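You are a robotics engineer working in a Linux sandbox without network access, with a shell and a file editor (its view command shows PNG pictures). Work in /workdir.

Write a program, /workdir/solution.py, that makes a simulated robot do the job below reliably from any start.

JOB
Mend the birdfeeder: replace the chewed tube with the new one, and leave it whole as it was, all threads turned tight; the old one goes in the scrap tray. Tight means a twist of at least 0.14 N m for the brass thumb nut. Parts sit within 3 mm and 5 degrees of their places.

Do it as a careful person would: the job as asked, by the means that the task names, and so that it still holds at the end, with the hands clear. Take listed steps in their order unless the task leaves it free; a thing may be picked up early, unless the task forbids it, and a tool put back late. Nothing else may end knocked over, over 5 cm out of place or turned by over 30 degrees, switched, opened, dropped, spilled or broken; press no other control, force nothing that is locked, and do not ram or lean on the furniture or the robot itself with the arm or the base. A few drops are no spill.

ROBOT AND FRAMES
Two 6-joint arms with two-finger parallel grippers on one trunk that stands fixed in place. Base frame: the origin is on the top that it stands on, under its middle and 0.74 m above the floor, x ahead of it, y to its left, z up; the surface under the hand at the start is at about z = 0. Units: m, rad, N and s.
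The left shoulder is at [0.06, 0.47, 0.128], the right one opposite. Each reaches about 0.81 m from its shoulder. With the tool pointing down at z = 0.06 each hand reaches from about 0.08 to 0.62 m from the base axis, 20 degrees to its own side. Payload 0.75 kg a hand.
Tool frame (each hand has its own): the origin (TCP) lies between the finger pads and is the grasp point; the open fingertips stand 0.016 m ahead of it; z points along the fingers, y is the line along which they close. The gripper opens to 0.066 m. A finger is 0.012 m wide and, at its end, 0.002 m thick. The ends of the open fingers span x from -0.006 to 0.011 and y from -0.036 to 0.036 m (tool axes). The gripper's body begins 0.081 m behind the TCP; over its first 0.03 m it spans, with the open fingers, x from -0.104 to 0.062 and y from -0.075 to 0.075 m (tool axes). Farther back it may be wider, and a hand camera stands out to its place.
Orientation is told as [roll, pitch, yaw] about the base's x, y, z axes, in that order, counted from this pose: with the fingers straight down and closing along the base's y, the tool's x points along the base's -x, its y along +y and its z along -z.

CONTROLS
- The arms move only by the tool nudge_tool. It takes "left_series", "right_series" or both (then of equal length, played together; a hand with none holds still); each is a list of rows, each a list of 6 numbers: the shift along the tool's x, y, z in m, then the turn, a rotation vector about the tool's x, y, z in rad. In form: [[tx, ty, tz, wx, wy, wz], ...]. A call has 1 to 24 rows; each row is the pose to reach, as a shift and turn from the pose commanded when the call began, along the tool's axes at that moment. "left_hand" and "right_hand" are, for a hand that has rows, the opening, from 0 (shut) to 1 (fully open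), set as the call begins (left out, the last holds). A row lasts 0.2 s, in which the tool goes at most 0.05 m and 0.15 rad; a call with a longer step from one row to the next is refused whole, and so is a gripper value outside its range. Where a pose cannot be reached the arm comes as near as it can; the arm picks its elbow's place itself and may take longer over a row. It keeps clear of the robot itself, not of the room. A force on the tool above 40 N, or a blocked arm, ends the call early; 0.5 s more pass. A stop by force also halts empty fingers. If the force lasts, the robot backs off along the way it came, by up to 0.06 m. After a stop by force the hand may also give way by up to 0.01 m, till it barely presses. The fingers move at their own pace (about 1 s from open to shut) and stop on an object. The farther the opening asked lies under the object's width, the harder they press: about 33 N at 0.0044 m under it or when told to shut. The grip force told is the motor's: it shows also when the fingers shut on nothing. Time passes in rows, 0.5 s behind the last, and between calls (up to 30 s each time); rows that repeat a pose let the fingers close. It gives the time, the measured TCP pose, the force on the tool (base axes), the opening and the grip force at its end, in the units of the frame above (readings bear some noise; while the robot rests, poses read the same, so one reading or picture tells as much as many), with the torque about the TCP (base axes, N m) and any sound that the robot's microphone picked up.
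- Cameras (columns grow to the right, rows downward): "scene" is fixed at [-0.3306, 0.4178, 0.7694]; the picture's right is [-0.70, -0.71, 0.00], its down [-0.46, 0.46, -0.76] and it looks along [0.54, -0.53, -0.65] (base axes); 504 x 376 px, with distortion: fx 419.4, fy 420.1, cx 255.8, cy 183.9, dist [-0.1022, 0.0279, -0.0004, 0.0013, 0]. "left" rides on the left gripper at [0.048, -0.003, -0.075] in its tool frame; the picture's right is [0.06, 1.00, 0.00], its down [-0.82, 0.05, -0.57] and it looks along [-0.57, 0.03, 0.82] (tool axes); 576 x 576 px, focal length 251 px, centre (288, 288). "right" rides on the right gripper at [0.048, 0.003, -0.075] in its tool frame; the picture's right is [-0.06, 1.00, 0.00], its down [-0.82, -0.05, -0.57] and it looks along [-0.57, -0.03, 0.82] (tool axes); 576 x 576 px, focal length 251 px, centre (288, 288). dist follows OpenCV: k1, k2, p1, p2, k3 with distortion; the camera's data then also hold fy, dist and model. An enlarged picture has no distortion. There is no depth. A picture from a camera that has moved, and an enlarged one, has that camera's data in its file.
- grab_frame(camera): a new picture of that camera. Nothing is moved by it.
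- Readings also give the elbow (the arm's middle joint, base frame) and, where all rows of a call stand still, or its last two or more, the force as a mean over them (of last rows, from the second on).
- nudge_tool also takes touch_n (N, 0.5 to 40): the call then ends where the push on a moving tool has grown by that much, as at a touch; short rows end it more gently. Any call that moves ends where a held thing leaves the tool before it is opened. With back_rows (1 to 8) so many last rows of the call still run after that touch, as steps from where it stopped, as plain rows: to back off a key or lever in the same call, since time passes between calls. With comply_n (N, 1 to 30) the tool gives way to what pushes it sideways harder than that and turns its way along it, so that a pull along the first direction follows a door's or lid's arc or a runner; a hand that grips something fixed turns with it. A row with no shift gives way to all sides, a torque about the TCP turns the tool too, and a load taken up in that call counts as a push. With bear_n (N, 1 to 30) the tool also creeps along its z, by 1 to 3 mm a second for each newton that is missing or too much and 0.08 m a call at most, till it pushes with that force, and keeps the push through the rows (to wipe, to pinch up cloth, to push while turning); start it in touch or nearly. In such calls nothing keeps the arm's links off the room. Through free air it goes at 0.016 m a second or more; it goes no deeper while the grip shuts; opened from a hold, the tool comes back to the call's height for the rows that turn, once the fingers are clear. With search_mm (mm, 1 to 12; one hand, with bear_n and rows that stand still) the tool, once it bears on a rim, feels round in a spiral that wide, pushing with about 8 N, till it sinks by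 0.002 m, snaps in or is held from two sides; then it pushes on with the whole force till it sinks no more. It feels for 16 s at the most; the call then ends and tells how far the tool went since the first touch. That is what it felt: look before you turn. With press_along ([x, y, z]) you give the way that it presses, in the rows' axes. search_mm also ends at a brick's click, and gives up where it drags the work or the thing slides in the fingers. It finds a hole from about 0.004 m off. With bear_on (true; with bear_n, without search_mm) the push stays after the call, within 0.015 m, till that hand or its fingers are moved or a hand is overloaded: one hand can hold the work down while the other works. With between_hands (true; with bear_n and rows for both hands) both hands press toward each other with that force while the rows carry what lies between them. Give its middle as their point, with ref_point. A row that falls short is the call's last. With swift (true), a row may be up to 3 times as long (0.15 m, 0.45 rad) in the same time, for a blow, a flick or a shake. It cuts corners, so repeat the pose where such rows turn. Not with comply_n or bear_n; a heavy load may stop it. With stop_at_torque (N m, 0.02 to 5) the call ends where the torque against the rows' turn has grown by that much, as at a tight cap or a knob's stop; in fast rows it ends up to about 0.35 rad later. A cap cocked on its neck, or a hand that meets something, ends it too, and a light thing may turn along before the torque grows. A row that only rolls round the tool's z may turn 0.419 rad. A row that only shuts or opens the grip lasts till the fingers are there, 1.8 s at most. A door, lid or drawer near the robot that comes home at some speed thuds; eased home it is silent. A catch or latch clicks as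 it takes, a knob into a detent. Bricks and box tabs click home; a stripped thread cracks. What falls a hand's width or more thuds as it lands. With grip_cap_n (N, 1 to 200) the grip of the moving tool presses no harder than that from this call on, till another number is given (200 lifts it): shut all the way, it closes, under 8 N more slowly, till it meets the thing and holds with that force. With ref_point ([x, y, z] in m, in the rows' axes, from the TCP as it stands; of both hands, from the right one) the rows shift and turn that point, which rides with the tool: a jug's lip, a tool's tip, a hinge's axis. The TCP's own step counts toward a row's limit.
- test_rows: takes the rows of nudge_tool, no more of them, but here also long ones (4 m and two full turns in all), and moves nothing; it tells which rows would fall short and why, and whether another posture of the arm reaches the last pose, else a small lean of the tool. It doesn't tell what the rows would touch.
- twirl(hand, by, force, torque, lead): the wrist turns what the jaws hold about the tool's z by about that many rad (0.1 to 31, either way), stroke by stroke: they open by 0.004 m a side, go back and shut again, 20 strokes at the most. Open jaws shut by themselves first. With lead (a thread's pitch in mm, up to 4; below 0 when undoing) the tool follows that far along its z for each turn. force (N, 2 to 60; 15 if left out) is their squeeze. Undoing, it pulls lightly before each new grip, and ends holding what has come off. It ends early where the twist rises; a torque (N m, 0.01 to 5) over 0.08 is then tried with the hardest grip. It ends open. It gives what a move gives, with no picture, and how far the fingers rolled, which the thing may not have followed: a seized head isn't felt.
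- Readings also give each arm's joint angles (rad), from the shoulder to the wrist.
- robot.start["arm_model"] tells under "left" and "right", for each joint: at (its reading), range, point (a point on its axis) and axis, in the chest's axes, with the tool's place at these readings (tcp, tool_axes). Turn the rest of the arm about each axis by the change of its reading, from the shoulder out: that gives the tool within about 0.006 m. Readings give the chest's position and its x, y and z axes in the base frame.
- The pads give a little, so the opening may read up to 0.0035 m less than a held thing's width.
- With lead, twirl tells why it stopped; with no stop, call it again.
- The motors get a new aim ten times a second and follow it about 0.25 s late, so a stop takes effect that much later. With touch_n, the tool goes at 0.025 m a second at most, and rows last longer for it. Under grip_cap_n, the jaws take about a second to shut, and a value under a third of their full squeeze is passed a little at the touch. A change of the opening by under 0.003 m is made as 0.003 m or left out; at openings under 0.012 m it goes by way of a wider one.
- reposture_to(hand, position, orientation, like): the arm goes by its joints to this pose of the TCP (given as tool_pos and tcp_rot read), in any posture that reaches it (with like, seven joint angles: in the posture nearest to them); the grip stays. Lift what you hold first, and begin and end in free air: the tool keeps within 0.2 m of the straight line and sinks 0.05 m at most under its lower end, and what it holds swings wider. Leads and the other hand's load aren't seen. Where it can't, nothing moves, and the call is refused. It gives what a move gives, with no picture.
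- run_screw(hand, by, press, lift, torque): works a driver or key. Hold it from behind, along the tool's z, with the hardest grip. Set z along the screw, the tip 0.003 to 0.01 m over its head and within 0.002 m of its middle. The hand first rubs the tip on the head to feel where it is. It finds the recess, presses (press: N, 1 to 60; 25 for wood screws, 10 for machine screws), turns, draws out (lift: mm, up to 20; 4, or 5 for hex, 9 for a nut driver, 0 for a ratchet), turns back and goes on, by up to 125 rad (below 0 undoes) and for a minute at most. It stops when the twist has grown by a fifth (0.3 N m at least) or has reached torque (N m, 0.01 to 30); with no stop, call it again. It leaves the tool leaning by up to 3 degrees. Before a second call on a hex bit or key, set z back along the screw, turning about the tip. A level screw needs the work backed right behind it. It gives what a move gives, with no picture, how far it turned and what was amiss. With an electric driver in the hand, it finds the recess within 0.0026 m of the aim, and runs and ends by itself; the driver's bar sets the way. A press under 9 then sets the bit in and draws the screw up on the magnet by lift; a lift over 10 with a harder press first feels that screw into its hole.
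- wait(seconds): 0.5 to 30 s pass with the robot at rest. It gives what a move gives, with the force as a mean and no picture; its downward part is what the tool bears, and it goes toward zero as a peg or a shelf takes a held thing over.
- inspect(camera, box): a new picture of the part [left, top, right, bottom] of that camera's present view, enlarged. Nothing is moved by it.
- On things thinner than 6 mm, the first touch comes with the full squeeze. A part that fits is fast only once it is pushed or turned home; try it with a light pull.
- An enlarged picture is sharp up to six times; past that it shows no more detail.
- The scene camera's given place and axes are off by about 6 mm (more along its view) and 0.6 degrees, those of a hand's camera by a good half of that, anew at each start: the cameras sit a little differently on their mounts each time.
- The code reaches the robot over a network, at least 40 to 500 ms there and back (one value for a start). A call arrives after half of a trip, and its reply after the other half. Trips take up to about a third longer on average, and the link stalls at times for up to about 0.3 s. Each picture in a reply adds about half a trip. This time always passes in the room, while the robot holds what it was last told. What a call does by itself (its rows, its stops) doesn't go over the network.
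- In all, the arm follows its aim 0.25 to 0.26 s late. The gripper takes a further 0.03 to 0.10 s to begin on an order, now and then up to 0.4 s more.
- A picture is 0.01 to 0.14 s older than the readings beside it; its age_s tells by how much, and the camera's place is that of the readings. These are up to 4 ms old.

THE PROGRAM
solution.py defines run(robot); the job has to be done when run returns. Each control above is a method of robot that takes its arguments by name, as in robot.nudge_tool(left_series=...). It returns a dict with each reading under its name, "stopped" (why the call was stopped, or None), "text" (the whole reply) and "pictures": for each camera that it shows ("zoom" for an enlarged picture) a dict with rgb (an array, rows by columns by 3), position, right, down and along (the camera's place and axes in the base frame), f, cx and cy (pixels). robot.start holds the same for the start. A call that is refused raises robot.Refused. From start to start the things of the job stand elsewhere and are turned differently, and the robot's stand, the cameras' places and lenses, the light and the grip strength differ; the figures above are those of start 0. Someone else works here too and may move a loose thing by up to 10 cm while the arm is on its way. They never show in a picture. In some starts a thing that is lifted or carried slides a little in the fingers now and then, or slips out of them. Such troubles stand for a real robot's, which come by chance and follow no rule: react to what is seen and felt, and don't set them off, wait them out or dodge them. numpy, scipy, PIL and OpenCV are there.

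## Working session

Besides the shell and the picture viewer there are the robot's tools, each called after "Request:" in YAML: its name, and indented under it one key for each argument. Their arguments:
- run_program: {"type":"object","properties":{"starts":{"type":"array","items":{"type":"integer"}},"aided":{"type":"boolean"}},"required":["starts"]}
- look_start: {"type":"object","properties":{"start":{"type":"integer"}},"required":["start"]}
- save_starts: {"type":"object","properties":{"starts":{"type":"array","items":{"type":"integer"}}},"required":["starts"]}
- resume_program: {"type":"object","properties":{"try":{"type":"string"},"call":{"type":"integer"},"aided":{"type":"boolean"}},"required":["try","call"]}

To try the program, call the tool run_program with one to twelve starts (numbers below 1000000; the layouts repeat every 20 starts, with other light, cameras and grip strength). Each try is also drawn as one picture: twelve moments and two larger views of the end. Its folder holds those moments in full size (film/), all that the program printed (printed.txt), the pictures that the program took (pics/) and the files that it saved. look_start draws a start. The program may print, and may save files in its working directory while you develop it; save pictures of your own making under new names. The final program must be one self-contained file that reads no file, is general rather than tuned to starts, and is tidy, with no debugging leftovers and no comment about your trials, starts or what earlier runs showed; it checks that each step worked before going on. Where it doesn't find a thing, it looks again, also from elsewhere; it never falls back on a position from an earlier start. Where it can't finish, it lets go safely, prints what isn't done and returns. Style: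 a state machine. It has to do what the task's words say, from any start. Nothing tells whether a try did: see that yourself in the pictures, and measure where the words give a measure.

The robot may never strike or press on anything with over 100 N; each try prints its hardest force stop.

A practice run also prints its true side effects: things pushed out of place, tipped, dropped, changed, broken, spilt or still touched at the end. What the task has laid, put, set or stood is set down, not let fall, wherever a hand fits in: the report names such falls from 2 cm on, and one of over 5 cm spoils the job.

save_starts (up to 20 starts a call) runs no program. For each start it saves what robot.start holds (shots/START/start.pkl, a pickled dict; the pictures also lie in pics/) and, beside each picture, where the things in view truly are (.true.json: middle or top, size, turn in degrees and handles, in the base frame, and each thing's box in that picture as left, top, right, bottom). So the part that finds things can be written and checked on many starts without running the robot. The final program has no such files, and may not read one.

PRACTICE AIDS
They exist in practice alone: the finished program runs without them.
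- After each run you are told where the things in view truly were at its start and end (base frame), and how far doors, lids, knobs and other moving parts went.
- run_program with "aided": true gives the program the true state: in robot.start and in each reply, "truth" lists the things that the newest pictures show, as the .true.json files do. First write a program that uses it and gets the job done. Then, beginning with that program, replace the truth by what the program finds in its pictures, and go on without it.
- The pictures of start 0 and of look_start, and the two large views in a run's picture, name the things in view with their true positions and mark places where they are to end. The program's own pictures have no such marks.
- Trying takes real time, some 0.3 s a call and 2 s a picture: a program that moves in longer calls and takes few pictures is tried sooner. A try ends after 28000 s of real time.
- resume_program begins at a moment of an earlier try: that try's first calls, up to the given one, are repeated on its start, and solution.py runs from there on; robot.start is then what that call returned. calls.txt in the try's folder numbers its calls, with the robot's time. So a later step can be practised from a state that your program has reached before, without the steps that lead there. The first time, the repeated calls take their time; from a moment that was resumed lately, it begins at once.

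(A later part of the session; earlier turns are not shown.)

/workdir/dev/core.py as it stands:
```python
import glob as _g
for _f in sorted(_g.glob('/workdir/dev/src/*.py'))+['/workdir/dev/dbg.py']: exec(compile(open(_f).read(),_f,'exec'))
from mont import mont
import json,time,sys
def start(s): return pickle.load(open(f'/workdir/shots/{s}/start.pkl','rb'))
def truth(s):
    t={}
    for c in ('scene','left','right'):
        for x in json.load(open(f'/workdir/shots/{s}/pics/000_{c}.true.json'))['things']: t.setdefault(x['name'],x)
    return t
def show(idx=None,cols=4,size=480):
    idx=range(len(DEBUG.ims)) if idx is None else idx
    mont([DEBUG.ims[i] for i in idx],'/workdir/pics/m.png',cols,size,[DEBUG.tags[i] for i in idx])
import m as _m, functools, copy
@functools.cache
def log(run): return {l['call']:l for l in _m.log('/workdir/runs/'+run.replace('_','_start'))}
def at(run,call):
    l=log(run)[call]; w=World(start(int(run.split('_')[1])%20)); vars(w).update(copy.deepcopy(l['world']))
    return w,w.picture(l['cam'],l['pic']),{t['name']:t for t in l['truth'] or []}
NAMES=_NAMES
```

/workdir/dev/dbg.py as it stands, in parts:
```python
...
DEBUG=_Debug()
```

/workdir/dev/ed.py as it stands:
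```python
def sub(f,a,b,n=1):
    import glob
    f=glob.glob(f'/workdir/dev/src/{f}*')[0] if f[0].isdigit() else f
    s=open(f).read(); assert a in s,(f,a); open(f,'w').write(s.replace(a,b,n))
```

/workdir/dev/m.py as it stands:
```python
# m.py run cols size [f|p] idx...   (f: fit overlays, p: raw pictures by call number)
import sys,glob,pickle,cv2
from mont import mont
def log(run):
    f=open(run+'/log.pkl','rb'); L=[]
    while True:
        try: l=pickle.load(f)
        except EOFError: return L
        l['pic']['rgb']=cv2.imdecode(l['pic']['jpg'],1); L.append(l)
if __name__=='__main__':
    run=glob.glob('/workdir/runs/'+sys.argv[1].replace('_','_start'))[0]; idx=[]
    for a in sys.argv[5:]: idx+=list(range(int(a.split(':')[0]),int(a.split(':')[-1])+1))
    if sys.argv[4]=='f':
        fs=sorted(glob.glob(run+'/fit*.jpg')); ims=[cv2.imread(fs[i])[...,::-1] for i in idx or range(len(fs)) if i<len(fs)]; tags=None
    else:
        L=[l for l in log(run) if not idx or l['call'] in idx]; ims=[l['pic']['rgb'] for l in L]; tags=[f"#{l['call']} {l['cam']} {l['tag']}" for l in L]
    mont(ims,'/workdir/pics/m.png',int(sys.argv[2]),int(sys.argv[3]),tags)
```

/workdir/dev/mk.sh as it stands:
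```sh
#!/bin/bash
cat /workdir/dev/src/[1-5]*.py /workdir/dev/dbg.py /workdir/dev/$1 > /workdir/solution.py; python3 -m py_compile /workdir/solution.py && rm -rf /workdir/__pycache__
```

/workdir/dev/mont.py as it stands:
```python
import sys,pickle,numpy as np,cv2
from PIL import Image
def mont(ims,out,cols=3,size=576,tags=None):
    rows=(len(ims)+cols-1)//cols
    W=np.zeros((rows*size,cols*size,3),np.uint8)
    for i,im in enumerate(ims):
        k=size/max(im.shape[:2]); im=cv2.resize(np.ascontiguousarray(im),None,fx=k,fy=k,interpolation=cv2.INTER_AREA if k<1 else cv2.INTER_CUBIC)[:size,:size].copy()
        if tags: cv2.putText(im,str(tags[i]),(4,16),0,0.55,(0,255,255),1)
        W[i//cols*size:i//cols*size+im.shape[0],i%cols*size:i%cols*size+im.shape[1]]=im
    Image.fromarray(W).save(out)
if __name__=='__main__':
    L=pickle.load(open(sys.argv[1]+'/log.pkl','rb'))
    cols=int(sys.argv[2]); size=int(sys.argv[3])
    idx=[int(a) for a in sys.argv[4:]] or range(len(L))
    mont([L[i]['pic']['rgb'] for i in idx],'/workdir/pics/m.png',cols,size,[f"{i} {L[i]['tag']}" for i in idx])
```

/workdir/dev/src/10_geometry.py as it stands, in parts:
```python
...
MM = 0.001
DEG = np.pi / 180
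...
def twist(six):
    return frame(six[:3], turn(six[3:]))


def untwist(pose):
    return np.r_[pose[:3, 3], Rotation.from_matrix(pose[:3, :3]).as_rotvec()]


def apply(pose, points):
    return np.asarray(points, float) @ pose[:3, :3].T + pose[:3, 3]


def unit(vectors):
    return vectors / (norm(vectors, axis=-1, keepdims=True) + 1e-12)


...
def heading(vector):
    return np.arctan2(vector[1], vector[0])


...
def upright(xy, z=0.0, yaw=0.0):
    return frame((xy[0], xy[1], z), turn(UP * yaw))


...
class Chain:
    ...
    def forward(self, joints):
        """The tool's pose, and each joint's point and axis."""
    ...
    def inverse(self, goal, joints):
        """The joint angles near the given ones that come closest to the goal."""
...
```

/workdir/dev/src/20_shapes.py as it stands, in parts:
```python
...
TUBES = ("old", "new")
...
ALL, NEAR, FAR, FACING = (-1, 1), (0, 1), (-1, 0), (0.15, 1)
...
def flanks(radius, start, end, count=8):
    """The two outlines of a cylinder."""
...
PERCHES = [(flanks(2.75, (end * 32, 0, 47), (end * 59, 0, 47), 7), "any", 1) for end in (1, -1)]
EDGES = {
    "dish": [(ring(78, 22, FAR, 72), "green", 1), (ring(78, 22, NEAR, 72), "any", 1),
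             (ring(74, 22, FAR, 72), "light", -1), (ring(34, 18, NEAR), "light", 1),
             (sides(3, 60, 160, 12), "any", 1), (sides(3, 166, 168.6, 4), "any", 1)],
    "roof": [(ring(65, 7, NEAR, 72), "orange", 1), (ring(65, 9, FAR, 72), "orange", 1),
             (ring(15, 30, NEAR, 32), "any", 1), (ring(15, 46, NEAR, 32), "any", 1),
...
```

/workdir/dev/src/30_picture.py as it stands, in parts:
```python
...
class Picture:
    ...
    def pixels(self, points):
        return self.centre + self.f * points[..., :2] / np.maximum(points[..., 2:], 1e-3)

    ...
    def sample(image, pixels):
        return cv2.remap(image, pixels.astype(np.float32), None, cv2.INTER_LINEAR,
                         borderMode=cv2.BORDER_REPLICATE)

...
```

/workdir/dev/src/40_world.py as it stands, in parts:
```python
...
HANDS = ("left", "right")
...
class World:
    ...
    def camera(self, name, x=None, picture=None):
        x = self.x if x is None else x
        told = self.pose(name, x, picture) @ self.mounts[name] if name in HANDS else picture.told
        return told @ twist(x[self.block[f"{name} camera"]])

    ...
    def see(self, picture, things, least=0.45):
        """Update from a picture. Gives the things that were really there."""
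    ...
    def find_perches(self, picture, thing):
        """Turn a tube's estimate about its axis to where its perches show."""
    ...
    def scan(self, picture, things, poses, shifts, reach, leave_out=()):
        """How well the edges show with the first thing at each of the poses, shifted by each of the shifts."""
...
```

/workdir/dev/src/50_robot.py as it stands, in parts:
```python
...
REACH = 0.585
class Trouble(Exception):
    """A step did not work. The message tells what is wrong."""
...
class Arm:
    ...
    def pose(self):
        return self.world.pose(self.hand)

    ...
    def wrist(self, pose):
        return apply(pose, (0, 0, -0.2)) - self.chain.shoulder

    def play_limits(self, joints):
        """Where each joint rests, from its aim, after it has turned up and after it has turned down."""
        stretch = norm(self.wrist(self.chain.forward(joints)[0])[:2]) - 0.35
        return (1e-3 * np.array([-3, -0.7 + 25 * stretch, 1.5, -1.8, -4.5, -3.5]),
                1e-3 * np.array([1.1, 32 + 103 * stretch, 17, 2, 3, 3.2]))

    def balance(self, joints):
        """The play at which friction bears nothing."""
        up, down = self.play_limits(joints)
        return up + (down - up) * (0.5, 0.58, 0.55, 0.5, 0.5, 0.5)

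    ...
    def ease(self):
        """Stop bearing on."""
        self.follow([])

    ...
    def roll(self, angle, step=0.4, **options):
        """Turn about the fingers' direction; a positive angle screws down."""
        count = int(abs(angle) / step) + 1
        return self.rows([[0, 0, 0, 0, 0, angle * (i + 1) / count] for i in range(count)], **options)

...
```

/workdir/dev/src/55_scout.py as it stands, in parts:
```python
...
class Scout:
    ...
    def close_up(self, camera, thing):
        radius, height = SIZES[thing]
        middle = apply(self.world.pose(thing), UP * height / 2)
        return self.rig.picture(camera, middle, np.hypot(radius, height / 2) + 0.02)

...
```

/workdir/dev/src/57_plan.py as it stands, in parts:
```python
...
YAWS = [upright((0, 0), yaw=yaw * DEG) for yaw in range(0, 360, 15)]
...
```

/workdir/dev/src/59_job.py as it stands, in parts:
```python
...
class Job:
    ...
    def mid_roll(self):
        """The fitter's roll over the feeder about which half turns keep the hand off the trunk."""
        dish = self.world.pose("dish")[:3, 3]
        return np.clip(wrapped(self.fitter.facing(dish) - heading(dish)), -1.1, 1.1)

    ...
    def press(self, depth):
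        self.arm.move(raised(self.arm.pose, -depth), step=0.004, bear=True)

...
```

```bash
cd /workdir/dev; python3 - <<'E'
from ed import sub
sub('50','''        self.strain = np.zeros(6)

''','''        self.aim = self.at_ease()

''')
sub('50','''    def balance(self, joints):
        """The play at which friction bears nothing."""
        up, down = self.play_limits(joints)
        return up + (down - up) * (0.5, 0.58, 0.55, 0.5, 0.5, 0.5)
''','''    def at_ease(self, joints=None):
        """The motors' aim with which the joints rest at these readings and friction bears nothing."""
        joints = self.joints if joints is None else joints
        up, down = self.play_limits(joints)
        return joints - up - (down - up) * (0.5, 0.58, 0.55, 0.5, 0.5, 0.5)
''')
sub('50','''        if norm(self.wrist(pose)) > REACH or norm(untwist(inv(pose) @ self.chain.forward(joints)[0])) > 1e-3:''','''        if norm(untwist(inv(pose) @ self.chain.forward(joints)[0])) > 5e-3:''')
sub('50','''        reached = self.joints
        play = self.balance(reached) + self.strain
        marks = [reached - play]
''','''        reached, marks = self.joints, [self.aim]
        play = reached - self.aim
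''')
sub('50','[reached - self.balance(reached)]','[self.at_ease(reached)]')
sub('50','''        self.strain = np.zeros(6)
        while''','''        while''')
sub('50','''        if bear:
            self.strain[:5] = (self.joints - marks[-1] - self.balance(self.joints))[:5]
        elif abs(self.joints - reached).max() > 0.12:
            raise Trouble(f"the {self.hand} hand fell short of its goal")
''','''        if not bear:
            if abs(self.joints - reached).max() > 0.12:
                self.aim = self.at_ease()
                raise Trouble(f"the {self.hand} hand fell short of its goal")
            self.aim += 0.4 * (self.at_ease() - self.aim)
''')
sub('50','''        return self.rig.call("nudge_tool", **options)["stopped"]
''','''        stopped = self.rig.call("nudge_tool", **options)["stopped"]
        start = self.chain.forward(self.aim)[0]
        for row in rows:
            self.aim = self.chain.inverse(start @ twist(row), self.aim)
        if stopped:
            self.aim = self.at_ease()
        return stopped
''')
sub('50','''        change[[0, 4]] = np.clip(np.linalg.lstsq(sideways[:, [0, 4]], -sideways @ change, rcond=None)[0], -0.09, 0.09)''',
'''        change[[0, 4]] = np.clip(np.linalg.pinv(sideways[:, [0, 4]]) @ -sideways @ change, (0.012, 0.022), 0.09)''')
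sub('50','REACH = 0.585\n\n\n','')
sub('57','OVER_THE_ROD = 0.186\n','OVER_THE_ROD = 0.187\nWRIST_REACH = 0.582\n')
sub('57','REACH - 0.006','WRIST_REACH')
sub('59','self.mid_roll() - 1 if','self.mid_roll() - np.pi / 2 if')
sub('59','for spin in YAWS[:9]','for spin in YAWS[:9:4]')
sub('59','''            self.press(0.003 if above > 0.0012 else 0.007)
            met = self.arm.roll(np.pi, 0.25, stop_at_torque=0.08)
            self.arm.ease()
            if met and above < 0.0012:''','''            near = above < 0.0012
            self.press(0.007 if near else 0.003)
            met = self.arm.roll(np.pi, 0.135 if near else 0.3, stop_at_torque=0.08)
            self.arm.ease()
            if met and near:''')
sub('20','''        keep = (cos >= part[0]) & (cos <= part[1])
''','''        keep = (cos >= part[0]) & (cos <= part[1])
''')
sub('20','ALL, NEAR, FAR, FACING = (-1, 1), (0, 1), (-1, 0), (0.15, 1)','ALL, NEAR, FAR, FACING = (-1, 1), (0, 1), (-0.85, 0), (0.15, 1)')
E
cat > s4.py <<'E'
from core import *
# unwrap tube surfaces to measure ports and perches
ims=[]
for call,th,yaw in ((174,'old',90),(178,'old',90),(186,'old',90),(216,'new',31),(224,'new',31),(210,'new',31)):
    w,p,t=at('013_0',call); w.see(p,[th,'dish']); P=w.pose(th); P=P@upright((0,0),0,yaw*DEG-heading(P[:,0]))
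    V=inv(w.camera(p.camera,picture=p))@P; sg=np.sign(inv(V)[0,3])
    for X in (29,32):
        y,z=np.meshgrid(np.arange(-30,30,.125),np.arange(95,35,-.125))
        im=p.sample(p.rgb,p.pixels(apply(V,np.stack([y*0+X*sg,y,z],-1)*MM))).astype(np.uint8).copy()
        for k in range(0,480,80): im[k,::4]=255; im[::4,k]=255
        ims.append(im)
mont(ims,'/workdir/pics/m.png',6,320,None)
E
python3 s4.py
```

```text
(no output)
```

View /workdir/pics/m.png

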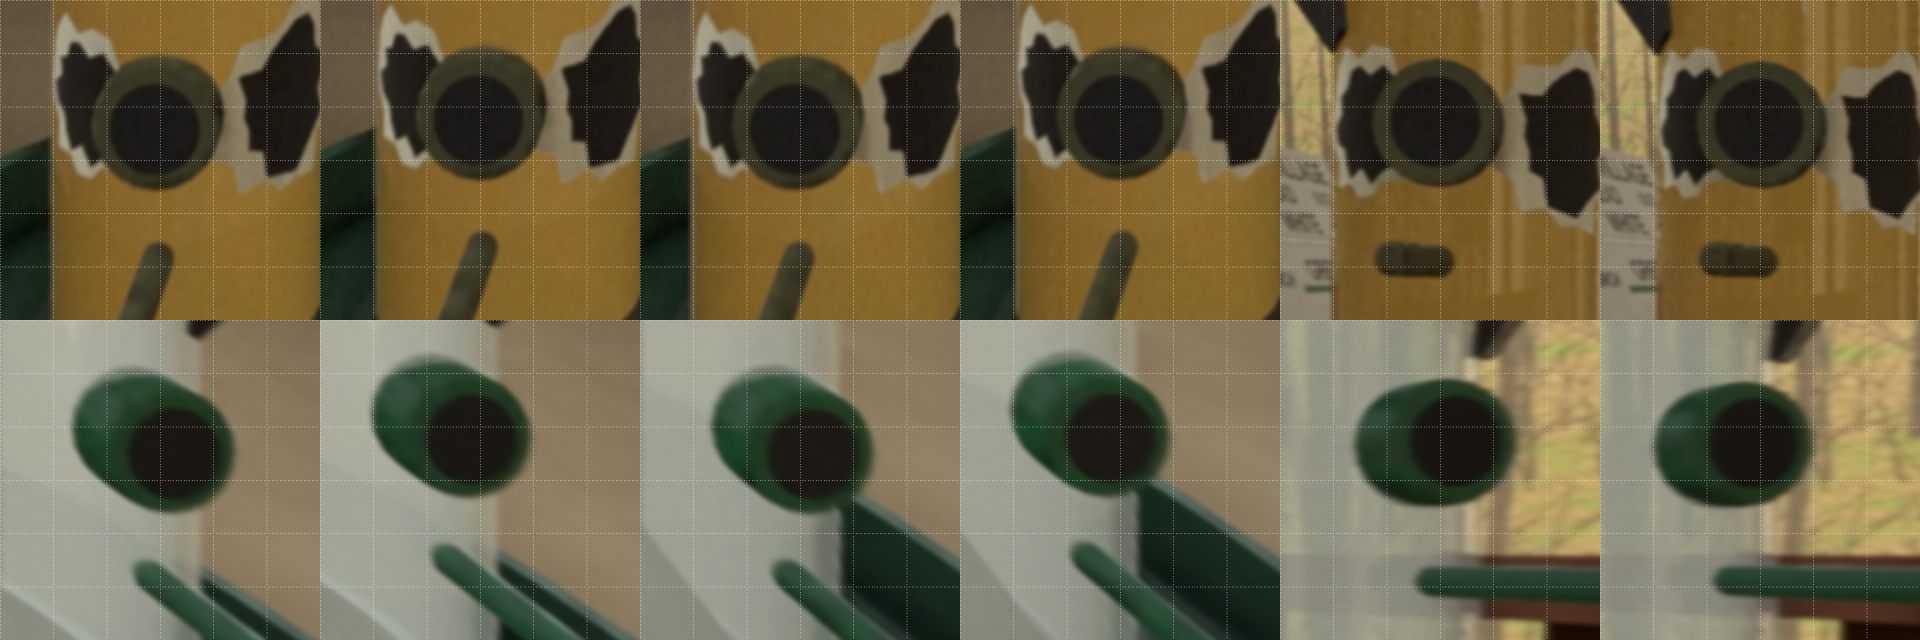

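```bash
cd /workdir/dev; python3 - <<'E'
from ed import sub
sub('20','''def tube(band''','''def port(radius, x, count=16):
    """A circle of the feeding port in a tube's side."""
    angles = np.arange(count) * 2 * np.pi / count
    out, middle = np.c_[np.zeros(count), np.cos(angles), np.sin(angles)], np.array([x, 0, 72]) * MM

    def edge(eye):
        shown = out[:count * (unit(eye - middle)[0] * np.sign(x) > 0.45)]
        return middle + shown * radius * MM, np.cross((1, 0, 0), shown), shown
    return edge


def tube(band''')
sub('20','''PERCHES = [(flanks(2.75, (end * 32, 0, 47), (end * 59, 0, 47), 7), "any", 1) for end in (1, -1)]
''','''PERCHES = [edge for end in (1, -1) for edge in ((flanks(2.9, (end * 32, 0, 46.5), (end * 59, 0, 46.5), 7), "any", 1),
                                                (port(8.4, end * 31.5), "light", -1))]
''')
sub('40','''    def find_perches(self, picture, thing):''','''    def find_perches(self, pictures, thing):''')
sub('40','''        scores = self.scan(picture, [thing], [pose @ spin for spin in spins], np.zeros((1, 3)), 1.5 * MM,
                           leave_out=[edge for edge in EDGES[thing] if edge not in PERCHES])''','''        round_edges = [edge for edge in EDGES[thing] if edge not in PERCHES]
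        scores = sum(self.scan(picture, [thing], [pose @ spin for spin in spins], np.zeros((1, 3)), 2 * MM, round_edges)
                     for picture in pictures)''')
sub('55','world.find_perches(picture, thing)','world.find_perches([picture], thing)')
sub('59','''        if thing in TUBES:
            world.find_perches(self.scout.close_up(arm.hand, thing), thing)
''','')
sub('59','''        for swing in (1.4''','''        self.world.find_perches([self.scout.close_up(hand, "old") for hand in HANDS], "old")
        for swing in (1.4''')
E
cat > s5.py <<'E'
from core import *
DEBUG.verbose=True
for calls,th in (((31,),'old'),((35,),'old'),((174,),'old'),((382,),'new'),((383,),'new'),((27,),'new')):
    for c in calls:
        w,p,t=at('013_0',c); DEBUG.verbose=False; w.see(p,[th,'dish','roof']); DEBUG.verbose=True
        w.find_perches([p],th); print(heading(w.pose(th)[:,0])/DEG)
E
python3 s5.py; ./mk.sh e0.py
```

```text
   perches [41. 21. 10. 22. 19. 24. 27. 18. 16. 17. 17. 17. 18. 19. 19. 18. 16. 16. 16. 16.  9.  7. 11. 10.  5. -2.  1.  6. 16. 28.]
-90.0000000000003
   perches [40. 25. 15.  5.  2.  8. 11. 27. 27. 19. 10. 13. 16. 16. 14. 18. 17. 19. 18. 17. 15. 15. 16.  9. 14. 18. 23. 20. 17. 24.]
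-90.00000000000023
   perches [41. 27. 18.  6.  1.  8. 13. 29. 25. 14.  8. 12. 17. 15. 15. 17. 18. 17. 16. 17. 16. 15. 16. 12. 14. 15. 21. 23. 19. 20.]
-89.99999976139289
   perches [ 1.  1.  4.  4.  8. 13. 13. 17. 16. 15. 17. 19. 19. 19. 20. 28. 21. 20. 16. 24. 21. 15. 12.  4.  2.  4. 11.  5.  7.  5.]
50.29352298682966
   perches [ 6. 11. 16. 18. 18. 17. 17. 18. 19. 19. 18. 18. 17. 19. 19. 44. 47. 38. 29. 19.  1.  4.  6.  2.  3.  5. -2.  3.  4.  2.]
34.20631078269555
   perches [ 3.  3.  4.  3.  2.  2.  3.  2.  2.  2.  3.  2.  3.  3.  4.  4.  3.  2.  2.  4.  4.  3.  4.  7. 15. 22. 21. 13.  5.  4.]
62.0
```

Request:
run_program:
  starts: [1,2,3,4,5,6,7,8,9,10,11,19]
  aided: true

```text
start 1: the program ran to its end; ended at 639 s after 365 calls; force stops 0; side effects: none; picture: runs/014_start1/film.png
truly, at the start (base frame, m): new tube middle [0.239, 0.269, 0.06], turned 43.0 degrees; feeder roof middle [0.15, 0.08, 0.142], turned -90.0 degrees; brass thumb nut middle [0.15, 0.08, 0.184], turned -90.0 degrees; chewed tube middle [0.15, 0.08, 0.066], turned -90.0 degrees; scrap top [0.15, -0.19, 0.004], turned -90.0 degrees; feeder leaflet middle [0.441, 0.068, 0.133], turned -94.0 degrees; bird seed carton middle [0.53, 0.45, 0.095], turned -78.0 degrees; feeder dish middle [0.15, 0.08, 0.086], turned -90.0 degrees; scrap tray middle [0.15, -0.19, 0.02], turned -90.0 degrees
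truly, at the end (base frame, m): new tube middle [0.156, 0.077, 0.066], turned 87.0 degrees; feeder roof middle [0.156, 0.076, 0.142], turned -101.0 degrees; brass thumb nut middle [0.155, 0.077, 0.184], turned -46.0 degrees; chewed tube middle [0.15, -0.184, 0.064], turned -89.0 degrees; scrap top [0.15, -0.19, 0.004], turned -90.0 degrees; bird seed carton middle [0.53, 0.45, 0.095], turned -78.0 degrees; scrap tray middle [0.15, -0.19, 0.02], turned -90.0 degrees
   seat 0.179 0.324 0.208 new:[151, 79, 66] y91.0 t0
   seat 0.658 0.058 0.103 roof:[151, 78, 142] y-97.0 t0
   seat 0.570 4.448 0.758 nut:[151, 78, 188] y93.0 t0
   twists [0.13, 0.18, 0.19, 0.24, 0.24, 0.33, 0.32]
   final [ 0.5 -0.1  0.3] [0.7 0.1 0.1] [ 0.  -0.7  0.5]
The feeder is mended.

start 2: the program ran to its end; ended at 601 s after 368 calls; force stops 0; side effects: none; picture: runs/014_start2/film.png
truly, at the start (base frame, m): new tube middle [0.132, 0.183, 0.06], turned -172.0 degrees; feeder roof middle [0.15, 0.03, 0.142], turned -90.0 degrees; brass thumb nut middle [0.15, 0.03, 0.184], turned -90.0 degrees; chewed tube middle [0.15, 0.03, 0.066], turned -90.0 degrees; scrap top [0.15, -0.24, 0.004], turned -90.0 degrees; feeder leaflet middle [0.469, 0.068, 0.133], turned -81.0 degrees; feeder dish middle [0.15, 0.03, 0.086], turned -90.0 degrees; scrap tray middle [0.15, -0.24, 0.02], turned -90.0 degrees; bird seed carton middle [0.53, 0.4, 0.095], turned -78.0 degrees
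truly, at the end (base frame, m): new tube middle [0.151, 0.028, 0.066], turned -87.0 degrees; feeder roof middle [0.151, 0.028, 0.142], turned -111.0 degrees; brass thumb nut middle [0.15, 0.028, 0.184], turned 136.0 degrees; chewed tube middle [0.152, -0.238, 0.064], turned -91.0 degrees; scrap top [0.15, -0.24, 0.004], turned -90.0 degrees; bird seed carton middle [0.53, 0.4, 0.095], turned -78.0 degrees; scrap tray middle [0.15, -0.24, 0.02], turned -90.0 degrees
   seat 1.078 0.277 0.033 new:[150, 26, 66] y-88.0 t0
   seat 0.511 -0.021 0.167 roof:[150, 26, 142] y-111.0 t0
   seat 0.988 4.186 0.072 nut:[150, 27, 188] y-90.0 t0
   twists [0.01, 0.19, 0.23, 0.31, 0.33]
   final [0.3 0.  0.2] [0.4 0.1 0.1] [ 0.  -0.5  0.3]
The feeder is mended.

start 3: the program ran to its end; ended at 640 s after 386 calls; force stops 0; side effects: none; picture: runs/014_start3/film.png
truly, at the start (base frame, m): new tube middle [0.252, 0.225, 0.06], turned 147.0 degrees; feeder roof middle [0.15, 0.03, 0.142], turned -90.0 degrees; brass thumb nut middle [0.15, 0.03, 0.184], turned -90.0 degrees; chewed tube middle [0.15, 0.03, 0.066], turned -90.0 degrees; scrap top [0.15, -0.24, 0.004], turned -90.0 degrees; feeder leaflet middle [0.454, -0.069, 0.133], turned -87.0 degrees; feeder dish middle [0.15, 0.03, 0.086], turned -90.0 degrees; scrap tray middle [0.15, -0.24, 0.02], turned -90.0 degrees; bird seed carton middle [0.53, 0.4, 0.095], turned -78.0 degrees
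truly, at the end (base frame, m): new tube middle [0.154, 0.029, 0.066], turned -91.0 degrees; feeder roof middle [0.153, 0.029, 0.142], turned -93.0 degrees; brass thumb nut middle [0.153, 0.03, 0.184], turned -35.0 degrees; chewed tube middle [0.151, -0.234, 0.064], turned -90.0 degrees; scrap top [0.15, -0.24, 0.004], turned -90.0 degrees; bird seed carton middle [0.53, 0.4, 0.095], turned -78.0 degrees; scrap tray middle [0.15, -0.24, 0.02], turned -90.0 degrees
   seat 1.324 0.486 0.134 new:[151, 28, 66] y-89.0 t0
REACH: the roof is not where it was
LIFT: the left hand was stopped: stopped in row 10 (left hand): the held thing left the tool; the commanded pose is now the measured one
   seat 0.321 0.348 0.095 roof:[151, 28, 142] y-92.0 t0
   seat 0.383 4.650 0.578 nut:[150, 29, 188] y105.0 t0
   twists [0.29, 0.27, 0.4, 0.38]
   final [1.  0.1 0.3] [0.9 0.3 0.2] [ 0.  -0.4  0.9]
The feeder is mended.

start 4: the program ran to its end; ended at 596 s after 372 calls; force stops 0; side effects: none; picture: runs/014_start4/film.png
truly, at the start (base frame, m): new tube middle [0.107, -0.271, 0.06], turned 69.0 degrees; feeder roof middle [0.15, -0.03, 0.142], turned 90.0 degrees; brass thumb nut middle [0.15, -0.03, 0.184], turned 90.0 degrees; chewed tube middle [0.15, -0.03, 0.066], turned 90.0 degrees; scrap top [0.15, 0.24, 0.004], turned 90.0 degrees; feeder dish middle [0.15, -0.03, 0.086], turned 90.0 degrees; scrap tray middle [0.15, 0.24, 0.02], turned 90.0 degrees
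truly, at the end (base frame, m): new tube middle [0.152, -0.027, 0.066], turned 89.0 degrees; feeder roof middle [0.151, -0.027, 0.142], turned 95.0 degrees; brass thumb nut middle [0.151, -0.028, 0.184], turned -81.0 degrees; chewed tube middle [0.151, 0.238, 0.064], turned 90.0 degrees; scrap top [0.15, 0.24, 0.004], turned 90.0 degrees; scrap tray middle [0.15, 0.24, 0.02], turned 90.0 degrees
   seat 1.276 0.175 0.215 new:[152, -27, 66] y90.0 t0
   seat 0.679 0.109 0.271 roof:[151, -28, 142] y97.0 t0
   seat 0.990 4.227 0.759 nut:[151, -28, 188] y58.0 t0
   twists [0.14, 0.05, -0.05, 0.02, 0.07, 0.2, 0.26, 0.29, 0.4]
   final [ 1.1 -0.   0.3] [ 0.1 -0.1  0.1] [ 0.1 -0.7  0.4]
The feeder is mended.

start 5: the program ran to its end; ended at 727 s after 391 calls; force stops 0; side effects: none; picture: runs/014_start5/film.png
truly, at the start (base frame, m): new tube middle [0.212, 0.237, 0.06], turned 24.0 degrees; feeder roof middle [0.15, 0.03, 0.142], turned -90.0 degrees; brass thumb nut middle [0.15, 0.03, 0.184], turned -90.0 degrees; chewed tube middle [0.15, 0.03, 0.066], turned -90.0 degrees; scrap top [0.15, -0.24, 0.004], turned -90.0 degrees; feeder leaflet middle [0.464, -0.065, 0.133], turned -78.0 degrees; feeder dish middle [0.15, 0.03, 0.086], turned -90.0 degrees; scrap tray middle [0.15, -0.24, 0.02], turned -90.0 degrees; bird seed carton middle [0.53, 0.4, 0.095], turned -78.0 degrees
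truly, at the end (base frame, m): new tube middle [0.151, 0.03, 0.066], turned 90.0 degrees; feeder roof middle [0.151, 0.03, 0.142], turned -98.0 degrees; brass thumb nut middle [0.151, 0.029, 0.184], turned 148.0 degrees; chewed tube middle [0.152, -0.238, 0.064], turned -90.0 degrees; scrap top [0.15, -0.24, 0.004], turned -90.0 degrees; bird seed carton middle [0.53, 0.4, 0.095], turned -78.0 degrees; scrap tray middle [0.15, -0.24, 0.02], turned -90.0 degrees
   seat 1.167 0.151 0.079 new:[149, 32, 66] y91.0 t0
   seat 0.172 -0.071 0.179 roof:[149, 30, 142] y-97.0 t0
   seat 1.070 4.156 0.305 nut:[149, 30, 188] y-74.0 t0
   twists [0.2, 0.18, 0.21, 0.24, 0.14, -0.03, 0.09, 0.24, 0.27, 0.05, 0.32, 0.31]
   final [ 1.2 -0.1  0.4] [0.2 0.  0.1] [ 0.3 -0.5  0.4]
The feeder is mended.

start 6: the program ran to its end; ended at 668 s after 359 calls; force stops 0; side effects: none; picture: runs/014_start6/film.png
truly, at the start (base frame, m): new tube middle [0.209, 0.198, 0.06], turned -42.0 degrees; feeder roof middle [0.15, 0.03, 0.142], turned -90.0 degrees; brass thumb nut middle [0.15, 0.03, 0.184], turned -90.0 degrees; chewed tube middle [0.15, 0.03, 0.066], turned -90.0 degrees; scrap top [0.15, -0.24, 0.004], turned -90.0 degrees; feeder leaflet middle [0.45, -0.056, 0.133], turned -74.0 degrees; feeder dish middle [0.15, 0.03, 0.086], turned -90.0 degrees; scrap tray middle [0.15, -0.24, 0.02], turned -90.0 degrees; bird seed carton middle [0.53, 0.4, 0.095], turned -78.0 degrees
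truly, at the end (base frame, m): new tube middle [0.151, 0.027, 0.066], turned -93.0 degrees; feeder roof middle [0.152, 0.027, 0.142], turned -100.0 degrees; brass thumb nut middle [0.152, 0.027, 0.184], turned 133.0 degrees; chewed tube middle [0.149, -0.236, 0.064], turned -90.0 degrees; scrap top [0.15, -0.24, 0.004], turned -90.0 degrees; bird seed carton middle [0.53, 0.4, 0.095], turned -78.0 degrees; scrap tray middle [0.15, -0.24, 0.02], turned -90.0 degrees
   seat 0.945 0.019 0.020 new:[150, 29, 66] y-89.0 t0
   seat 0.329 0.128 0.173 roof:[149, 30, 142] y-97.0 t0
   seat 0.825 4.324 0.433 nut:[150, 30, 188] y-87.0 t0
   twists [0.15, 0.2, 0.24, 0.24, 0.33, 0.37]
   final [ 1.5 -0.2  1.4] [0.3 0.2 0.2] [ 0.5 -0.3  0.5]
The feeder is mended.

start 7: the program ran to its end; ended at 832 s after 391 calls; force stops 0; side effects: none; picture: runs/014_start7/film.png
truly, at the start (base frame, m): new tube middle [0.217, 0.278, 0.06], turned 87.0 degrees; feeder roof middle [0.15, 0.03, 0.142], turned -90.0 degrees; brass thumb nut middle [0.15, 0.03, 0.184], turned -90.0 degrees; chewed tube middle [0.15, 0.03, 0.066], turned -90.0 degrees; scrap top [0.15, -0.24, 0.004], turned -90.0 degrees; feeder leaflet middle [0.425, 0.033, 0.133], turned -107.0 degrees; feeder dish middle [0.15, 0.03, 0.086], turned -90.0 degrees; scrap tray middle [0.15, -0.24, 0.02], turned -90.0 degrees; bird seed carton middle [0.53, 0.4, 0.095], turned -78.0 degrees
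truly, at the end (base frame, m): new tube middle [0.153, 0.027, 0.066], turned 90.0 degrees; feeder roof middle [0.152, 0.027, 0.142], turned -98.0 degrees; brass thumb nut middle [0.152, 0.027, 0.184], turned 149.0 degrees; chewed tube middle [0.149, -0.236, 0.064], turned -90.0 degrees; scrap top [0.15, -0.24, 0.004], turned -90.0 degrees; bird seed carton middle [0.53, 0.4, 0.095], turned -78.0 degrees; scrap tray middle [0.15, -0.24, 0.02], turned -90.0 degrees
   seat 0.271 0.301 0.076 new:[150, 30, 66] y91.0 t0
   seat 1.311 -0.047 0.229 roof:[150, 30, 142] y-96.0 t0
   seat 0.223 4.371 0.425 nut:[150, 29, 188] y-73.0 t0
   twists [0.24, 0.31, 0.34]
   final [0.8 0.1 0.3] [0.4 0.2 0.1] [ 0.1 -0.6  0.7]
The feeder is mended.

start 8: the program ran to its end; ended at 619 s after 359 calls; force stops 0; side effects: none; picture: runs/014_start8/film.png
truly, at the start (base frame, m): new tube middle [0.071, 0.273, 0.06], turned -56.0 degrees; feeder roof middle [0.15, 0.08, 0.142], turned -90.0 degrees; brass thumb nut middle [0.15, 0.08, 0.184], turned -90.0 degrees; chewed tube middle [0.15, 0.08, 0.066], turned -90.0 degrees; scrap top [0.15, -0.19, 0.004], turned -90.0 degrees; bird seed carton middle [0.53, 0.45, 0.095], turned -78.0 degrees; feeder leaflet middle [0.461, 0.1, 0.133], turned -104.0 degrees; scrap tray middle [0.15, -0.19, 0.02], turned -90.0 degrees
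truly, at the end (base frame, m): new tube middle [0.151, 0.074, 0.066], turned -91.0 degrees; feeder roof middle [0.151, 0.074, 0.142], turned -98.0 degrees; brass thumb nut middle [0.152, 0.075, 0.184], turned 150.0 degrees; chewed tube middle [0.15, -0.184, 0.064], turned -104.0 degrees; scrap top [0.15, -0.19, 0.004], turned -90.0 degrees; bird seed carton middle [0.53, 0.45, 0.095], turned -78.0 degrees; scrap tray middle [0.15, -0.19, 0.02], turned -90.0 degrees; feeder leaflet middle [0.461, 0.1, 0.133], turned -104.0 degrees
   seat 0.388 0.041 0.096 new:[150, 79, 66] y-89.0 t0
   seat 0.588 -0.021 0.078 roof:[150, 78, 142] y-96.0 t0
   seat 0.849 4.336 0.665 nut:[150, 79, 188] y-72.0 t0
   twists [0.2, 0.24, 0.3, 0.31]
   final [0.4 0.1 0.3] [0.7 0.1 0.1] [ 0.5 -0.6  0.3]
The feeder is mended.

start 9: the program ran to its end; ended at 648 s after 376 calls; force stops 0; side effects: none; picture: runs/014_start9/film.png
truly, at the start (base frame, m): new tube middle [0.08, 0.189, 0.06], turned 158.0 degrees; feeder roof middle [0.15, 0.03, 0.142], turned -90.0 degrees; brass thumb nut middle [0.15, 0.03, 0.184], turned -90.0 degrees; chewed tube middle [0.15, 0.03, 0.066], turned -90.0 degrees; scrap top [0.15, -0.24, 0.004], turned -90.0 degrees; feeder leaflet middle [0.429, 0.028, 0.133], turned -94.0 degrees; feeder dish middle [0.15, 0.03, 0.086], turned -90.0 degrees; scrap tray middle [0.15, -0.24, 0.02], turned -90.0 degrees; bird seed carton middle [0.53, 0.4, 0.095], turned -78.0 degrees
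truly, at the end (base frame, m): new tube middle [0.152, 0.026, 0.066], turned 87.0 degrees; feeder roof middle [0.152, 0.026, 0.142], turned -100.0 degrees; brass thumb nut middle [0.152, 0.026, 0.184], turned 143.0 degrees; chewed tube middle [0.151, -0.236, 0.064], turned -105.0 degrees; scrap top [0.15, -0.24, 0.004], turned -90.0 degrees; bird seed carton middle [0.53, 0.4, 0.095], turned -78.0 degrees; scrap tray middle [0.15, -0.24, 0.02], turned -90.0 degrees
   seat 0.690 0.128 0.056 new:[150, 29, 66] y90.0 t0
   seat 0.658 0.032 0.064 roof:[150, 29, 142] y-96.0 t0
   seat 0.346 4.378 0.526 nut:[150, 30, 188] y-75.0 t0
   twists [0.15, 0.18, 0.19, 0.25, 0.28, 0.09, 0.16, 0.01, -0.01, 0.02, 0.21, 0.31, 0.31]
   final [ 1.  -0.2  1.7] [0.9 0.1 0.1] [ 0.1 -0.5  0.7]
The feeder is mended.

start 10: the program ran to its end; ended at 690 s after 386 calls; force stops 0; side effects: none; picture: runs/014_start10/film.png
truly, at the start (base frame, m): new tube middle [0.109, 0.312, 0.06], turned 175.0 degrees; feeder roof middle [0.15, 0.03, 0.142], turned -90.0 degrees; brass thumb nut middle [0.15, 0.03, 0.184], turned -90.0 degrees; chewed tube middle [0.15, 0.03, 0.066], turned -90.0 degrees; scrap top [0.15, -0.24, 0.004], turned -90.0 degrees; feeder leaflet middle [0.429, 0.024, 0.133], turned -80.0 degrees; feeder dish middle [0.15, 0.03, 0.086], turned -90.0 degrees; bird seed carton middle [0.53, 0.4, 0.095], turned -78.0 degrees; scrap tray middle [0.15, -0.24, 0.02], turned -90.0 degrees
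truly, at the end (base frame, m): new tube middle [0.153, 0.024, 0.066], turned -86.0 degrees; feeder roof middle [0.153, 0.024, 0.142], turned -97.0 degrees; brass thumb nut middle [0.153, 0.024, 0.184], turned 88.0 degrees; chewed tube middle [0.153, -0.236, 0.064], turned -106.0 degrees; scrap top [0.15, -0.24, 0.004], turned -90.0 degrees; bird seed carton middle [0.53, 0.4, 0.095], turned -78.0 degrees; scrap tray middle [0.15, -0.24, 0.02], turned -90.0 degrees
   seat 0.114 0.258 0.096 new:[150, 27, 66] y-84.0 t0
   seat 0.184 -0.176 0.075 roof:[150, 26, 142] y-95.0 t0
   seat 0.226 4.513 0.804 nut:[150, 27, 188] y-133.0 t0
   twists [0.22, 0.25, 0.24, 0.35, 0.34]
   final [0.3 0.1 0.5] [ 0.6 -0.1  0.1] [ 0.1 -0.5  0.9]
The feeder is mended.

start 11: the program ran to its end; ended at 1426 s after 574 calls; force stops 0; side effects: none; picture: runs/014_start11/film.png
truly, at the start (base frame, m): new tube middle [0.072, 0.181, 0.06], turned -18.0 degrees; feeder roof middle [0.15, 0.03, 0.142], turned -90.0 degrees; brass thumb nut middle [0.15, 0.03, 0.184], turned -90.0 degrees; chewed tube middle [0.15, 0.03, 0.066], turned -90.0 degrees; scrap top [0.15, -0.24, 0.004], turned -90.0 degrees; feeder leaflet middle [0.395, -0.1, 0.133], turned -92.0 degrees; feeder dish middle [0.15, 0.03, 0.086], turned -90.0 degrees; scrap tray middle [0.15, -0.24, 0.02], turned -90.0 degrees; bird seed carton middle [0.53, 0.4, 0.095], turned -78.0 degrees
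truly, at the end (base frame, m): new tube middle [0.072, 0.181, 0.06], turned -18.0 degrees; feeder roof middle [0.15, 0.03, 0.142], turned -90.0 degrees; brass thumb nut middle [0.15, 0.03, 0.184], turned -90.0 degrees; chewed tube middle [0.15, 0.03, 0.066], turned -90.0 degrees; scrap top [0.15, -0.24, 0.004], turned -90.0 degrees; bird seed carton middle [0.53, 0.4, 0.095], turned -78.0 degrees; scrap tray middle [0.15, -0.24, 0.02], turned -90.0 degrees; feeder leaflet middle [0.395, -0.1, 0.133], turned -92.0 degrees
CALIBRATE: the feeder is not where it was
CALIBRATE: the feeder is not where it was
CALIBRATE: the feeder is not where it was
CALIBRATE: the feeder is not where it was
CALIBRATE: the feeder is not where it was
CALIBRATE: the feeder is not where it was
CALIBRATE: the feeder is not where it was
CALIBRATE: the feeder is not where it was
CALIBRATE: the feeder is not where it was
CALIBRATE: the feeder is not where it was
CALIBRATE: the feeder is not where it was
CALIBRATE: the feeder is not where it was
CALIBRATE: the feeder is not where it was
Not done: the chewed tube is not in its place; the new tube is not in its place; the thumb nut is not tightened

start 19: the program ran to its end; ended at 607 s after 379 calls; force stops 0; side effects: bf nut is still touched; picture: runs/014_start19/film.png
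truly, at the start (base frame, m): new tube middle [0.274, -0.235, 0.06], turned 134.0 degrees; feeder roof middle [0.15, -0.03, 0.142], turned 90.0 degrees; brass thumb nut middle [0.15, -0.03, 0.184], turned 90.0 degrees; chewed tube middle [0.15, -0.03, 0.066], turned 90.0 degrees; scrap top [0.15, 0.24, 0.004], turned 90.0 degrees; feeder dish middle [0.15, -0.03, 0.086], turned 90.0 degrees; scrap tray middle [0.15, 0.24, 0.02], turned 90.0 degrees
truly, at the end (base frame, m): new tube middle [0.153, -0.026, 0.066], turned 90.0 degrees; feeder roof middle [0.152, -0.027, 0.142], turned 96.0 degrees; brass thumb nut middle [0.264, -0.427, 0.294], turned -168.0 degrees; chewed tube middle [0.15, 0.238, 0.064], turned 106.0 degrees; scrap tray middle [0.15, 0.24, 0.02], turned 90.0 degrees
   seat 1.638 0.349 0.094 new:[153, -27, 66] y90.0 t0
   seat 0.640 0.241 0.167 roof:[152, -27, 142] y96.0 t0
REACH: the thumb nut is not where it was
GRASP: the fingers closed to 3.2 mm instead of on the thumb nut
GRASP: the right hand fell short of its goal
GRASP: the fingers closed to 3.2 mm instead of on the thumb nut
GRASP: the right hand fell short of its goal
GRASP: the right hand fell short of its goal
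GRASP: the right hand fell short of its goal
GRASP: the right hand fell short of its goal
GRASP: the right hand fell short of its goal
GRASP: the right hand fell short of its goal
GRASP: the right hand fell short of its goal
GRASP: the right hand fell short of its goal
GRASP: the fingers closed to 3.2 mm instead of on the thumb nut
Not done: the thumb nut is not in its place; the thumb nut is not tightened
```

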